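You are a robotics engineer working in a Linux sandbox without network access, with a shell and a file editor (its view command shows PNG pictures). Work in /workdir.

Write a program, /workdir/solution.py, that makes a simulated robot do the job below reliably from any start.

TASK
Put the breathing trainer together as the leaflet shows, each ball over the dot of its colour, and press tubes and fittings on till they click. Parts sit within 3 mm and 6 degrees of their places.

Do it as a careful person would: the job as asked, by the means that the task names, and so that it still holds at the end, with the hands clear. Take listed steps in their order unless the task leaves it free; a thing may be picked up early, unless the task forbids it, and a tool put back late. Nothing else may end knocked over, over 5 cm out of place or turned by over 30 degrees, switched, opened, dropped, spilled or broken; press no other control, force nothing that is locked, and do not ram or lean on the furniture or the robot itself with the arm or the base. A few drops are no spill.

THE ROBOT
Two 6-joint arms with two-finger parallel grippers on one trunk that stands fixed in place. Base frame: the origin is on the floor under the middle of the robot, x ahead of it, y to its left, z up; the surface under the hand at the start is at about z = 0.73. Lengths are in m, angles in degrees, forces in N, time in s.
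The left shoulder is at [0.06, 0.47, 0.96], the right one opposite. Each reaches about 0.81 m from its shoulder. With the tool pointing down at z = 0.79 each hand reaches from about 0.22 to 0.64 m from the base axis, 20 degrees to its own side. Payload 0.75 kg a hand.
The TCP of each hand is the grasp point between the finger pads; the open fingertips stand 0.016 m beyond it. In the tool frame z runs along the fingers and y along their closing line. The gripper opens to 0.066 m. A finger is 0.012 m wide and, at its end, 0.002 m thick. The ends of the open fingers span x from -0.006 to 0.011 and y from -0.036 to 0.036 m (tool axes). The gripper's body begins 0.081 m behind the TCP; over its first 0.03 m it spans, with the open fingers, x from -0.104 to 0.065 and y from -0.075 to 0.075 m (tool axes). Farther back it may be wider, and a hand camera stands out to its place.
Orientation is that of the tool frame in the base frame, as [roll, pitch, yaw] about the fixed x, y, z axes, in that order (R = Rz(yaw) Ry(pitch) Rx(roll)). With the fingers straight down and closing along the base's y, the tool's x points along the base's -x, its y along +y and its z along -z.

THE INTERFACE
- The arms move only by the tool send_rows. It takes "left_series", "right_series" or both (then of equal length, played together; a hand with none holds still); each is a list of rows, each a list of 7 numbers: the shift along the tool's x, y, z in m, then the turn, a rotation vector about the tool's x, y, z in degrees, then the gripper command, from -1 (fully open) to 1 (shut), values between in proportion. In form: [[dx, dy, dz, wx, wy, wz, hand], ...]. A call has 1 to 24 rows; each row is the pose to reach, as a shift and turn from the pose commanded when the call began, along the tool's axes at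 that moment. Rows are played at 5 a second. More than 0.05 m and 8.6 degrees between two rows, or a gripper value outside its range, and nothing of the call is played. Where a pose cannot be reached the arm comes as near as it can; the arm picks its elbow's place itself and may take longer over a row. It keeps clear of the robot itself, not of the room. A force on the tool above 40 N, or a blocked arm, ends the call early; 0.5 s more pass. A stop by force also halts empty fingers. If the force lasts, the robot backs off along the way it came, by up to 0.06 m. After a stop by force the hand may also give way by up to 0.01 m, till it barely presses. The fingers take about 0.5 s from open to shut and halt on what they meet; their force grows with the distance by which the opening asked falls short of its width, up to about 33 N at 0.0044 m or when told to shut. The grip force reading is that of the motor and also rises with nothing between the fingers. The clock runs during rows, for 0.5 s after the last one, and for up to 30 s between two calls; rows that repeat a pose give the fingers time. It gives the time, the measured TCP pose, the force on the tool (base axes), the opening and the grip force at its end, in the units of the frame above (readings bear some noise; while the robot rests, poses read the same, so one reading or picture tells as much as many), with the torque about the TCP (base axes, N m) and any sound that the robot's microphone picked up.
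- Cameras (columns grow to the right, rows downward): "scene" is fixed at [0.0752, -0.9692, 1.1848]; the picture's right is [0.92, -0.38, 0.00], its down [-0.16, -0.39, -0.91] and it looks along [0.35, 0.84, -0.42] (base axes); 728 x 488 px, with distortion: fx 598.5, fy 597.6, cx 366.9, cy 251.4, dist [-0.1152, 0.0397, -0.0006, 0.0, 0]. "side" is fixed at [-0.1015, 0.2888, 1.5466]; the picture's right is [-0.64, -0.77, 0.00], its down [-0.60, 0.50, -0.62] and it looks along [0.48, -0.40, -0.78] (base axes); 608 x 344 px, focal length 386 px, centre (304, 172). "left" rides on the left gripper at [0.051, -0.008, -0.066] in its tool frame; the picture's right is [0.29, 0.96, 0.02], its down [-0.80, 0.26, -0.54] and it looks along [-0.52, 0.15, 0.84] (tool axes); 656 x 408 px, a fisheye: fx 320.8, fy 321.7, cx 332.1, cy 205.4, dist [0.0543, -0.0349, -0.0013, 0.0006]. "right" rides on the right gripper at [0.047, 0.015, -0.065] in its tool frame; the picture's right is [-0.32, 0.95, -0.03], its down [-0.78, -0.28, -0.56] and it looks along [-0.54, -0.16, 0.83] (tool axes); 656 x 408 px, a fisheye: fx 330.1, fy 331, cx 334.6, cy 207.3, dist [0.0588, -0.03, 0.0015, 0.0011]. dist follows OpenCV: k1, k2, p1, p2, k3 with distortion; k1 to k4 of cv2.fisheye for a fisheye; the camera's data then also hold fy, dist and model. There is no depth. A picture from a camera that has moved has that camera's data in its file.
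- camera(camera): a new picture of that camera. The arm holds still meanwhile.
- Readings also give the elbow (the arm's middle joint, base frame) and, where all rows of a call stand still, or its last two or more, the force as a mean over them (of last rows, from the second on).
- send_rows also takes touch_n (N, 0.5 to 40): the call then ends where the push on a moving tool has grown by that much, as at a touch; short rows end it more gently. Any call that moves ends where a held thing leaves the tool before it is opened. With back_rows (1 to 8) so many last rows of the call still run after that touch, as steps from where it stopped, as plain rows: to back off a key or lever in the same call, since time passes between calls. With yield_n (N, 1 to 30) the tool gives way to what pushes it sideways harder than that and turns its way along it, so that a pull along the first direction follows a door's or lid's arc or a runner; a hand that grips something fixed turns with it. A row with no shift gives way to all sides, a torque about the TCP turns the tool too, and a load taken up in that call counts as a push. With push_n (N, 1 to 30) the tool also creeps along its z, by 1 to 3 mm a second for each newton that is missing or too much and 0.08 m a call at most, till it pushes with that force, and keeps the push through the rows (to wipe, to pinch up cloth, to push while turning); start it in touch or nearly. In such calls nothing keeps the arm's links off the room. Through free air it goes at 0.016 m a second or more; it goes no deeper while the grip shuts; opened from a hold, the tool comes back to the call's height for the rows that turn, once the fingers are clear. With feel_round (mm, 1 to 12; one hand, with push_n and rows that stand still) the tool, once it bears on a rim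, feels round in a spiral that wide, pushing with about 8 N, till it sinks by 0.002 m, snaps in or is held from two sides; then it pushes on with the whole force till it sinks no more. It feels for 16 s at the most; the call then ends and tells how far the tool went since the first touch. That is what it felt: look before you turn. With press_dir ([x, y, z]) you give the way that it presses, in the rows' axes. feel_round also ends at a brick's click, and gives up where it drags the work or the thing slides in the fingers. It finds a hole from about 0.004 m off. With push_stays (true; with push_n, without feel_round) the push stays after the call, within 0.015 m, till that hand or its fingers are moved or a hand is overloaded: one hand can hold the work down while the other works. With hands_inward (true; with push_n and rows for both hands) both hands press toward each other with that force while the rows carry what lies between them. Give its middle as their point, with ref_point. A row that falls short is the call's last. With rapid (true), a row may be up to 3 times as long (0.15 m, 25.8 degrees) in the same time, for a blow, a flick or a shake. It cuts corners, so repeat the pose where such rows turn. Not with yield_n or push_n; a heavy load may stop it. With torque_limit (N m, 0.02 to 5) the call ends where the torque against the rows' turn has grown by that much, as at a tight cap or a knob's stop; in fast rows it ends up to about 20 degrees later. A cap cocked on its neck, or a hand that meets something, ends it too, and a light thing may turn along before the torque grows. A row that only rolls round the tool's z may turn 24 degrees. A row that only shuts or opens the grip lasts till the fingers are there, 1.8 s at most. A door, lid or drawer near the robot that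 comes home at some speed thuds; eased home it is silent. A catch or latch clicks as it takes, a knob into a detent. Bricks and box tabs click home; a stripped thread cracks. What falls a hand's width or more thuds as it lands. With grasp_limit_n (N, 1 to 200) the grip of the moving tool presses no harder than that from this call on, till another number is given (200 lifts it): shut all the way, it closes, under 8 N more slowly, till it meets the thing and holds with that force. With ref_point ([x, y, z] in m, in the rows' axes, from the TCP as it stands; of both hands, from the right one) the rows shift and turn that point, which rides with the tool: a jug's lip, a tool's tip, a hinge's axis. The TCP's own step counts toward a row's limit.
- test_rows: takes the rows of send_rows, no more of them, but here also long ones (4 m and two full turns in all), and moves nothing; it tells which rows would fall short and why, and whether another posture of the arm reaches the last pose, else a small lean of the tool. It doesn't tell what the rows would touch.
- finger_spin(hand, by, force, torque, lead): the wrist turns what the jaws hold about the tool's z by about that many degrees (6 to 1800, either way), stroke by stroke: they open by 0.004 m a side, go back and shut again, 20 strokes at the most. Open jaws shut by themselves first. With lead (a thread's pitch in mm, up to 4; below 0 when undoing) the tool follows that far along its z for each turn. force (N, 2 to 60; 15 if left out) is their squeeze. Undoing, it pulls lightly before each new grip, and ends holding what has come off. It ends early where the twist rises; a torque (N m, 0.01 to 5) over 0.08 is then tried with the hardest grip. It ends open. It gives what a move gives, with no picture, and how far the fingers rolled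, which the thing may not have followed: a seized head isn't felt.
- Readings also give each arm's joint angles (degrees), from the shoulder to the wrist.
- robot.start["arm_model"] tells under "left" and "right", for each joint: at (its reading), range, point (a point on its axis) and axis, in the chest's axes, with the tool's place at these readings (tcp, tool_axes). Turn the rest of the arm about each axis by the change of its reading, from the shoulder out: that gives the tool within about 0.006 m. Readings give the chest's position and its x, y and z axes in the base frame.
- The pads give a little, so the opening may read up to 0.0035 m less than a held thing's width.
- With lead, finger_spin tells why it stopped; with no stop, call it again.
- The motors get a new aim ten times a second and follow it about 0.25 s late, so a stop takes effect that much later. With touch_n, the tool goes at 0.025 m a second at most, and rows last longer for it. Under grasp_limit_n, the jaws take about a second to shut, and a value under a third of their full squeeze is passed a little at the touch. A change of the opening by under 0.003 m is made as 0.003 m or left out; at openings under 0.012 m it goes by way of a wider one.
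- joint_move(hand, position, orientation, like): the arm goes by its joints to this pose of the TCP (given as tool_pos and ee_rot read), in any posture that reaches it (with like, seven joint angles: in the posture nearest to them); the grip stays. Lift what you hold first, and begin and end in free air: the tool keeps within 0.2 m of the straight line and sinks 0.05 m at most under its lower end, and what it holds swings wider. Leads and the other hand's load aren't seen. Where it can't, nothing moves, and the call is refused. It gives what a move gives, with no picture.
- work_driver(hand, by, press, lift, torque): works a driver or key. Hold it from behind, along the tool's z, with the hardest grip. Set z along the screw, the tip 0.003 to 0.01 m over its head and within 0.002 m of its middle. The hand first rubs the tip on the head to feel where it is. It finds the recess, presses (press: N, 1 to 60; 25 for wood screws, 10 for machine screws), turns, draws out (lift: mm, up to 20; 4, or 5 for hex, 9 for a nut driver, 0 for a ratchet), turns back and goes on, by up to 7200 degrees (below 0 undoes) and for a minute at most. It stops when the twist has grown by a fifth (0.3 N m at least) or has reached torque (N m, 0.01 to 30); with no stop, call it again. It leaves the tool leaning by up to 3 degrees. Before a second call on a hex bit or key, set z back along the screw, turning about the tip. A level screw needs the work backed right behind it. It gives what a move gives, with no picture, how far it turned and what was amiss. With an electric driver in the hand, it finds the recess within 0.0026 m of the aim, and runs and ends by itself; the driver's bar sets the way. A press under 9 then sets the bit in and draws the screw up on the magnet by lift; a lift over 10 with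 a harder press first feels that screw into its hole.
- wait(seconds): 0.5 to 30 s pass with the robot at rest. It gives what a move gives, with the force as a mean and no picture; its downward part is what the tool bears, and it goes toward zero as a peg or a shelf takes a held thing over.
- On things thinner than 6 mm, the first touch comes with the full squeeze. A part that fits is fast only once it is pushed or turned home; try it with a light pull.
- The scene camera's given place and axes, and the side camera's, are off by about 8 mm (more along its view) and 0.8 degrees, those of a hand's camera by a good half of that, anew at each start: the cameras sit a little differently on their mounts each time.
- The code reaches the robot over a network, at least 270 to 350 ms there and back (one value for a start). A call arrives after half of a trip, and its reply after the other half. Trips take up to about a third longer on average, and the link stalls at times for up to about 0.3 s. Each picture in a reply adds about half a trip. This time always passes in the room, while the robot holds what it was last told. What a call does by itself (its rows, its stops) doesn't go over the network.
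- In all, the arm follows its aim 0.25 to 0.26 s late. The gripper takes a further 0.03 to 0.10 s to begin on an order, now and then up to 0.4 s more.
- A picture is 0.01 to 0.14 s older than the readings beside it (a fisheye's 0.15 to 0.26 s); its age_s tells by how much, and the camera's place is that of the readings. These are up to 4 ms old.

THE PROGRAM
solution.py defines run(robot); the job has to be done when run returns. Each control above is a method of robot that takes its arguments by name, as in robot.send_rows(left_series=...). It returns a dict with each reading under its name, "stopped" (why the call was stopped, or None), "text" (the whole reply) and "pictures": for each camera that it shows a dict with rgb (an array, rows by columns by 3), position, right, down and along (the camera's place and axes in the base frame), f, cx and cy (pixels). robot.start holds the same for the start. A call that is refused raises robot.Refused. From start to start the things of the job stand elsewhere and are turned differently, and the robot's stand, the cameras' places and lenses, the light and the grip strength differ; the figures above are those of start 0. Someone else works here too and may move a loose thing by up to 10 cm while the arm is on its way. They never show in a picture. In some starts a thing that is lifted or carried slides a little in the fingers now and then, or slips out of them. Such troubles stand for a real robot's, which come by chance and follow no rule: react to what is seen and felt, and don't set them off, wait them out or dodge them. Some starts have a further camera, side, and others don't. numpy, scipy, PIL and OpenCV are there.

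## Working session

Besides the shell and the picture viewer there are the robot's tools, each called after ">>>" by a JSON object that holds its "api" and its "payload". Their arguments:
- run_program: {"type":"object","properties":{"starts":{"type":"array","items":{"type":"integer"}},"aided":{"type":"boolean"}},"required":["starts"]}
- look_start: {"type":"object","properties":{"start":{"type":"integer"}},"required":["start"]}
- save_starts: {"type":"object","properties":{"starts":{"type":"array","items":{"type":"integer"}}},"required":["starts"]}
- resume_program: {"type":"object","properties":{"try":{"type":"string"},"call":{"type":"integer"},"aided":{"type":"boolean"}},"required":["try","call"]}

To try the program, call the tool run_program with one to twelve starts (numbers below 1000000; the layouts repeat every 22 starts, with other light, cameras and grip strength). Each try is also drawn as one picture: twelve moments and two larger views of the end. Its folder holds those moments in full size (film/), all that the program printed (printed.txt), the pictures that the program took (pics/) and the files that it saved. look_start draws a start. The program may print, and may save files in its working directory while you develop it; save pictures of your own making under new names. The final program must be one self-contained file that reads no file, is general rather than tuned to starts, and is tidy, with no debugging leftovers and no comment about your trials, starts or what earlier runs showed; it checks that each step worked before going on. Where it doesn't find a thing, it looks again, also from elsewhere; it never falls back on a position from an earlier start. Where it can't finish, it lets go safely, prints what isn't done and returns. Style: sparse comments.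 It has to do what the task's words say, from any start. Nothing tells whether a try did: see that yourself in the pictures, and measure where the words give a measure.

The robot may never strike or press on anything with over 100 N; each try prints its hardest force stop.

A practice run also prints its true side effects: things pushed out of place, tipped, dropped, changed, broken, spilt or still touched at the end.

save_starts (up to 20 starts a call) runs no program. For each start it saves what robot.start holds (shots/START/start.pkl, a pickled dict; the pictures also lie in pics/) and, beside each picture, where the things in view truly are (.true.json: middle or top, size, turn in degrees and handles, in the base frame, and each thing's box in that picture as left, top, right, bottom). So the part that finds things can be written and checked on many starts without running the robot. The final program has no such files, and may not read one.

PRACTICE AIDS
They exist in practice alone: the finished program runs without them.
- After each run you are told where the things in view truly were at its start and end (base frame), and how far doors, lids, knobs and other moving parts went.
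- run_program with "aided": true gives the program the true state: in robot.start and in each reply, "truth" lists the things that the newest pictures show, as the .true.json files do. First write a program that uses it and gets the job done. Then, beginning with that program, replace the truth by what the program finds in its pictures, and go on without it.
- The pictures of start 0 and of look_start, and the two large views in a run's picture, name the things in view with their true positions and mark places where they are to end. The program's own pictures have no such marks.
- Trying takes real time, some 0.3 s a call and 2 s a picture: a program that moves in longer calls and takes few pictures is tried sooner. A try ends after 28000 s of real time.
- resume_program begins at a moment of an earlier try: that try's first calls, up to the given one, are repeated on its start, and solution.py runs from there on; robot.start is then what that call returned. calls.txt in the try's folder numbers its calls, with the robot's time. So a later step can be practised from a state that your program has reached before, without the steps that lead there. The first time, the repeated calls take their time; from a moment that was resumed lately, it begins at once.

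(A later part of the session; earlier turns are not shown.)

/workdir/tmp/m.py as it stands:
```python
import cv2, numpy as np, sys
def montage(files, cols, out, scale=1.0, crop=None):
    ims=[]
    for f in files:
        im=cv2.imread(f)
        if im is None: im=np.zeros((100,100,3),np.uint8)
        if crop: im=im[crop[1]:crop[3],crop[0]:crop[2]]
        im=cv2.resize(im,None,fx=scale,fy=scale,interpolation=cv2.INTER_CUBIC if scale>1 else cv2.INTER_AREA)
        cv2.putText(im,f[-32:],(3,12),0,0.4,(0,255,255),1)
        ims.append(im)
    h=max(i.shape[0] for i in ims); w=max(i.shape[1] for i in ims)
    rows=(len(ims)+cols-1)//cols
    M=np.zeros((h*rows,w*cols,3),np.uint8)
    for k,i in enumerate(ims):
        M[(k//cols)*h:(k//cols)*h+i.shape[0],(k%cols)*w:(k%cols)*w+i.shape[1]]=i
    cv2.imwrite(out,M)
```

>>> {"api": "run_program", "payload": {"starts": [0], "aided": true}}

```text
start 0: the program ran to its end; ended at 60 s after 48 calls; force stops 0; side effects: none; picture: runs/003_start0/film.png
truly, at the start (base frame, m): breathing trainer base middle [0.386, -0.19, 0.785], turned -176.0 degrees; ball seat middle [0.427, 0.028, 0.745], turned 6.0 degrees; red ball middle [0.373, 0.015, 0.746], turned -85.0 degrees; ball seat middle [0.275, 0.154, 0.74], turned -77.0 degrees; yellow ball middle [0.261, -0.069, 0.741], turned 150.0 degrees; ball seat middle [0.362, -0.075, 0.74], turned -167.0 degrees; green ball middle [0.499, 0.118, 0.746], turned 168.0 degrees; clear tube middle [0.45, 0.146, 0.748], turned -24.0 degrees; clear tube middle [0.384, 0.095, 0.751], turned -126.0 degrees; clear tube middle [0.586, 0.101, 0.745], turned -60.0 degrees; trainer head middle [0.424, -0.453, 0.746], turned 118.0 degrees; round filter middle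 [0.294, -0.449, 0.753], turned 65.0 degrees; ribbed neck middle [0.243, -0.498, 0.745], turned -163.0 degrees; flat mouthpiece middle [0.369, -0.499, 0.744], turned -28.0 degrees; white tube board middle [0.414, 0.038, 0.736], turned -94.0 degrees; grey fittings board middle [0.371, -0.443, 0.736], turned -88.0 degrees
truly, at the end (base frame, m): breathing trainer base middle [0.386, -0.19, 0.785], turned -176.0 degrees; ball seat middle [0.427, 0.028, 0.745], turned 6.0 degrees; red ball middle [0.373, 0.015, 0.746], turned -85.0 degrees; ball seat middle [0.275, 0.154, 0.74], turned -77.0 degrees; yellow ball middle [0.261, -0.069, 0.741], turned 150.0 degrees; ball seat middle [0.362, -0.075, 0.74], turned -167.0 degrees; green ball middle [0.499, 0.118, 0.746], turned 168.0 degrees; clear tube middle [0.45, 0.146, 0.748], turned -24.0 degrees; clear tube middle [0.384, 0.095, 0.751], turned -126.0 degrees; clear tube middle [0.586, 0.101, 0.745], turned -60.0 degrees; trainer head middle [0.424, -0.453, 0.746], turned 118.0 degrees; round filter middle [0.281, -0.422, 0.753], turned 66.0 degrees; ribbed neck middle [0.243, -0.498, 0.745], turned -163.0 degrees; flat mouthpiece middle [0.369, -0.499, 0.744], turned -28.0 degrees; grey fittings board middle [0.371, -0.443, 0.736], turned -88.0 degrees; felt filter middle [0.433, -0.673, 0.746], turned -84.0 degrees
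'centre': [0.586, 0.101, 0.745], 'size': [0.032, 0.032, 0.093], 'yaw': -60.0, 'tilt': 90, 'foot_top_z': [0.73, 0.761]}, {'name': 'trainer head', 'centre': [0.424, -0.453, 0.746], 'size': [0.162, 0.039, 0.022], 'yaw': 118.0, 'tilt': 0, 'foot_top_z': [0.735, 0.758]}, {'name': 'round filter', 'centre': [0.281, -0.422, 0.753], 'size': [0.041, 0.041, 0.035], 'yaw': 66.0, 'tilt': 0, 'foot_top_z': [0.735, 0.771]}, {'name': 'ribbed neck', 'centre': [0.243, -0.498, 0.745], 'size': [0.021, 0.021, 0.064], 'yaw': -163.0, 'tilt': 104, 'foot_top_z': [0.727, 0.763]}, {'name': 'flat mouthpiece', 'centre': [0.369, -0.499, 0.744], 'size': [0.027, 0.02, 0.043], 'yaw': -28.0, 'tilt': 97, 'foot_top_z': [0.73, 0.757]}, {'name': 'grey fittings board', 'centre': [0.371, -0.443, 0.736], 'size': [0.186, 0.251, 0.012], 'yaw': -88.0, 'tilt': 0, 'foot_top_z': [0.73, 0.742]}, {'name': 'white tube board', 'centre': [0.414, 0.038, 0.736], 'size': [0.186, 0.251, 0.013], 'yaw': -94.0, 'tilt': 0, 'foot_top_z': [0.73, 0.743]}], 'pictures': {}}
t: 57.6
left_tool_pos: [0.3497, 0.2018, 0.9393]
left_ee_rot: [178.6, -1.4, 180.0]
left_ft_force: [3.3, -3.1, -0.8]
left_wrist_torque: [0.07, 0.12, 0.0]
left_finger_gap: 0.033
left_gripper_force: 0.0
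left_joint angles: [42.8, 11.9, 0.0, 98.1, -0.1, 72.1, 42.8]
left_elbow: [0.1481, 0.3881, 1.2409]
right_tool_pos: [0.2803, -0.4704, 0.8131]
right_ee_rot: [179.9, -0.8, -179.9]
right_ft_force: [3.3, -0.2, -1.1]
right_wrist_torque: [0.02, 0.07, -0.01]
right_finger_gap: 0.066
right_gripper_force: 0.1
right_joint angles: [-0.2, -1.0, 0.0, 146.8, 0.1, 35.0, -0.4]
right_elbow: [0.1149, -0.4701, 1.2609]
chest position: [0.0001, 0.0, 0.9599]
chest axes: [[1.0, 0.0, 0.0], [0.0, 1.0, 0.0], [0.0, 0.0, 1.0]]
t: 59.5
left_tool_pos: [0.3495, 0.2021, 0.939]
left_ee_rot: [178.5, -1.5, 180.0]
left_ft_force: [3.8, -3.1, -0.3]
left_mean force: [3.69, -3.25, -0.34]
left_wrist_torque: [0.07, 0.12, 0.03]
left_finger_gap: 0.033
left_gripper_force: 0.0
left_joint angles: [42.8, 11.9, 0.0, 98.2, -0.1, 72.1, 42.8]
left_elbow: [0.1481, 0.3881, 1.2409]
right_tool_pos: [0.2803, -0.4704, 0.8131]
right_ee_rot: [179.9, -0.8, -179.9]
right_ft_force: [3.1, 0.1, -1.2]
right_mean force: [2.92, 0.26, -1.77]
right_wrist_torque: [0.04, 0.1, -0.05]
right_finger_gap: 0.066
right_gripper_force: 0.1
right_joint angles: [-0.2, -1.0, 0.0, 146.8, 0.1, 35.0, -0.4]
right_elbow: [0.1149, -0.4701, 1.2609]
chest position: [0.0001, 0.0, 0.9599]
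chest axes: [[1.0, 0.0, 0.0], [0.0, 1.0, 0.0], [0.0, 0.0, 1.0]]
```

```bash
cd /workdir; ls runs/003_start0 runs/003_start0/*/; cut -c1-260 runs/003_start0/printed.txt | grep -v '^left_\|^right_\|^chest'; cat runs/003_start0/calls.txt | head -10
```

```text
runs/003_start0:
calls.txt
film
film.png
log.pkl
pics
printed.txt
solution.py

runs/003_start0/film/:
00_0s.png
01_6s.png
02_13s.png
03_21s.png
04_27s.png
05_33s.png
06_33s.png
07_38s.png
08_44s.png
09_49s.png
10_55s.png
11_60s.png

runs/003_start0/pics/:
000_left.json
000_left.png
000_right.json
000_right.png
000_scene.json
000_scene.png
000_side.json
000_side.png
002_right.json
002_right.png
004_right.json
004_right.png
007_right.json
007_right.png
009_right.json
009_right.png
013_right.json
013_right.png
015_right.json
015_right.png
017_right.json
017_right.png
020_right.json
020_right.png
022_right.json
022_right.png
025_right.json
025_right.png
027_right.json
027_right.png
029_left.json
029_left.png
032_left.json
032_left.png
034_left.json
034_left.png
051_left.json
051_left.png
054_left.json
054_left.png
/workdir/runs/003_start0 ['.link', 'solution.py', 'printed.txt', 'pics'] ['Refused', '__class__', '__copy__', '__deepcopy__', '__delattr__', '__dict__', '__dir__', '__doc__', '__eq__', '__firstlineno__', '__format__', '__ge__', '__getattr__', '__getattribute__
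right go [ 0.46 -0.25  0.95] err [-1.4 -1.   3.3] [0.1 0.8 0. ] [0.0, 0.6, 2.5] None [] t 1.5 real 1.08
t: 1.5
right joints allow a turn about the tool's z of: [130.0, -220.0]
dict_keys(['stopped', 'text', 't', 'left_tool_pos', 'left_ee_rot', 'left_ft_force', 'left_wrist_torque', 'left_finger_gap', 'left_gripper_force', 'left_joint angles', 'left_elbow', 'right_tool_pos', 'right_ee_rot', 'right_ft_force', 'right_wrist_torque', 'righ
cam right ['right'] real 1.18
taken
dict_keys(['stopped', 'text', 'taken', 'truth', 'pictures'])
right go [ 0.5  -0.17  0.92] err [-3.1 -3.5 -3. ] [-0.6  1.2  0.2] [-3.3, -3.1, -0.4] None [] t 3.8 real 1.41
cam right ['right'] real 1.04
right go [ 0.52 -0.27  0.9 ] err [ -1.5  -1.6 -10.4] [-0.8  1.8 -0.1] [4.1, 2.4, -0.6] None [] t 6.1 real 1.25
cam right ['right'] real 1.18
right go [ 0.5  -0.27  0.82] err [-0.5 -1.5  3.3] [ 0.   0.6 -0.2] [1.1, 0.0, 1.8] None [] t 8.2 real 1.05
cam right ['right'] real 0.99
right go [ 0.46 -0.25  0.95] err [-5.2 -1.  -9.9] [-1.   1.7  0.4] [-2.0, 0.6, -2.8] None [] t 10.7 real 1.43
right go [ 0.36 -0.19  0.92] err [ 1.8 -1.5 -4.7] [-1.1  1.3  0.4] [2.8, 2.6, -0.5] None [] t 12.5 real 1.31
cam right ['right'] real 1.26
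right go [ 0.38 -0.19  0.88] err [-3.  -2.7 -0.1] [-0.9  0.6  0. ] [-4.7, -2.4, -0.1] None [] t 14.8 real 1.21
cam right ['right'] real 1.08
right go [ 0.33 -0.19  0.82] err [-2.4 -1.4 -5.8] [-1.1  1.4 -0.2] [3.7, 2.7, -2.5] None [] t 17.0 real 1.23
cam right ['right'] real 1.10
right go [ 0.38 -0.24  0.8 ] err [-4.8 -1.1  1.2] [-0.6  0.9 -0. ] [-3.1, -2.9, 1.1] None [] t 20.8 real 2.48
cam right ['right'] real 1.31
right go [ 0.38 -0.24  0.8 ] err [ 0.  -0.3 -0.6] [-0.7  0.6  0.6] [1.9, 1.8, -0.5] None [] t 23.0 real 1.31
cam right ['right'] real 1.18
right go [ 0.35 -0.45  0.85] err [-4.8  2.  -3.7] [-0.   1.6  0.3] [-0.9, -0.3, -3.0] None [] t 26.9 real 2.40
cam right ['right'] real 1.43
right go [ 0.28 -0.47  0.81] err [1.1 0.  3.9] [0.1 0.9 0.1] [2.4, 0.6, -1.2] None [] t 28.9 real 1.50
cam right ['right'] real 1.43
left go [0.35 0.06 0.88] err [-0.6  1.   6.3] [ 0.3  0.2 -0.2] [0.1, -0.4, 2.1] None [] t 31.4 real 1.41
cam left ['left'] real 1.06
left go [0.4  0.06 0.81] err [-4.2  3.5  2.5] [ 1.   0.8 -0. ] [-3.7, 3.4, 0.3] None [] t 33.4 real 1.10
cam left ['left'] real 1.34
left go [0.5  0.11 0.82] err [-1.1  2.5  2.2] [0.5 0.5 0.1] [-5.9, 5.5, 0.6] None [] t 35.7 real 1.29
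cam left ['left'] real 1.32
left go [0.499 0.11  0.82 ] err [0.  2.4 2.3] [ 0.5  0.5 -0. ] [-1.9, 1.9, -0.1] None [] t 37.4 real 0.80
left go [0.498 0.11  0.82 ] err [0.5 2.  2.2] [ 0.5  0.5 -0. ] [1.6, -1.1, 0.5] None [] t 38.5 real 0.71
left go [0.497 0.11  0.82 ] err [0.9 2.3 0.9] [ 0.5  0.6 -0. ] [2.3, -1.8, 1.0] None [] t 39.6 real 1.02
left go [0.496 0.11  0.82 ] err [ 0.1  2.6 -2. ] [ 0.7  0.8 -0.1] [3.5, -2.6, 0.7] None [] t 40.7 real 0.73
left go [0.496 0.111 0.82 ] err [-0.7  2.3 -3.6] [ 0.8  1.  -0.1] [4.0, -3.3, 0.1] None [] t 41.7 real 0.72
left go [0.496 0.112 0.82 ] err [-2.4  2.8 -7. ] [ 1.   1.2 -0.1] [5.8, -3.4, -0.5] None [] t 42.8 real 0.69
left go [0.496 0.113 0.82 ] err [-2.4  1.8 -7. ] [ 1.   1.2 -0.1] [5.0, -2.6, -0.4] None [] t 43.9 real 0.77
left go [0.496 0.114 0.82 ] err [ -4.5   2.4 -11.3] [ 1.3  1.5 -0.2] [5.6, -5.5, -1.0] None [] t 45.1 real 1.09
left go [0.496 0.114 0.821] err [ -4.5   2.4 -12.4] [ 1.3  1.5 -0.2] [2.5, -2.1, -1.9] None [] t 46.1 real 0.77
left go [0.496 0.114 0.822] err [ -4.6   2.5 -13.3] [ 1.3  1.5 -0.2] [1.3, -2.1, -2.3] None [] t 47.2 real 0.76
left go [0.496 0.114 0.823] err [ -4.8   2.7 -14.3] [ 1.4  1.6 -0.2] [2.7, -2.3, -2.5] None [] t 48.3 real 0.75
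left go [0.496 0.114 0.824] err [ -5.1   2.8 -15. ] [ 1.4  1.7 -0.2] [3.8, -3.7, -3.1] None [] t 49.4 real 0.75
left go [0.496 0.114 0.824] err [ -5.3   2.7 -13.2] [ 1.2  1.6 -0.2] [7.0, -7.2, -1.4] None [] t 51.5 real 1.67
cam left ['left'] real 1.04
left go [0.496 0.114 0.824] err [ -5.1   2.6 -13.2] [ 1.2  1.6 -0.2] [2.0, -1.6, -0.7] None [] t 54.7 real 1.90
cam left ['left'] real 1.48
{'stopped': None, 'text': "left hand would fall short: row 2 (row 2: the arm would meet the robot's body; short by 0.194 m and 0.0 degrees; no clear posture reaches the last pose from here)", 'left hand would fall short': "row 2 (row 2: the arm would meet the 
t: 57.6
t: 59.5
1 1.5 s send_rows
2 1.9 s camera
3 3.8 s send_rows
4 4.2 s camera
5 6.1 s send_rows
6 6.6 s camera
7 8.2 s send_rows
8 8.6 s camera
9 10.7 s send_rows
10 12.5 s send_rows
```

View /workdir/runs/003_start0/film.png

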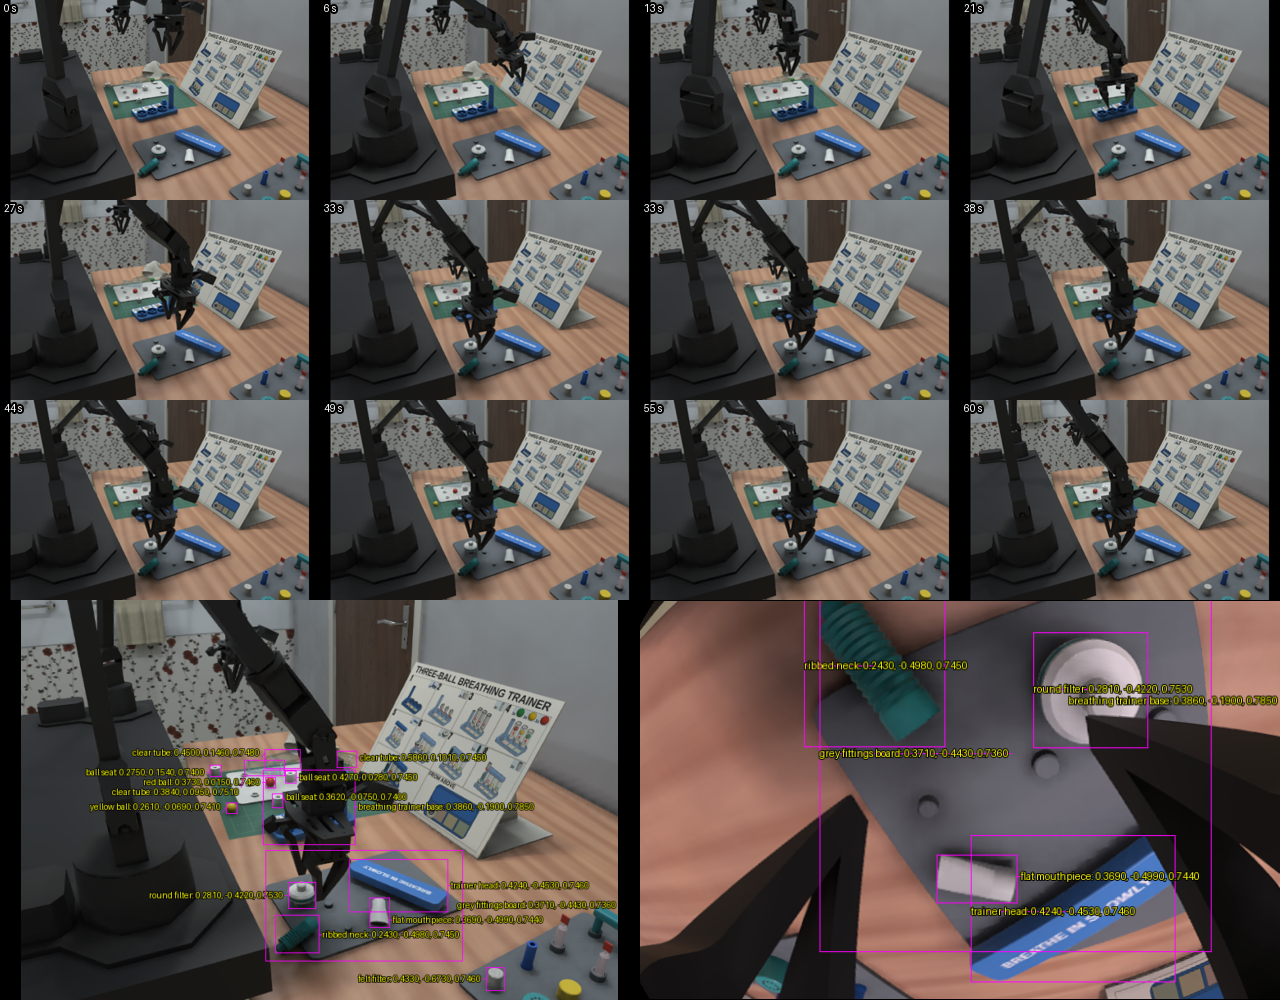

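```bash
cd /workdir/tmp; python3 -c "
from m import *
import cv2
P='../runs/003_start0/pics/'
ims=[cv2.resize(cv2.rotate(cv2.imread(P+f+'.png'),cv2.ROTATE_180),None,fx=1.5,fy=1.5,interpolation=cv2.INTER_CUBIC) for f in ['002_right','004_right','007_right','009_right']]
cv2.imwrite('a.png',np.vstack([np.hstack(ims[:2]),np.hstack(ims[2:])]))
montage([P+f+'.png' for f in ['013_right','015_right','017_right','020_right','022_right','025_right']],2,'b.png',1.4)
montage([P+f+'.png' for f in ['027_right','029_left','032_left','034_left','051_left','054_left']],2,'c.png',1.4)
"
```

```text
(no output)
```

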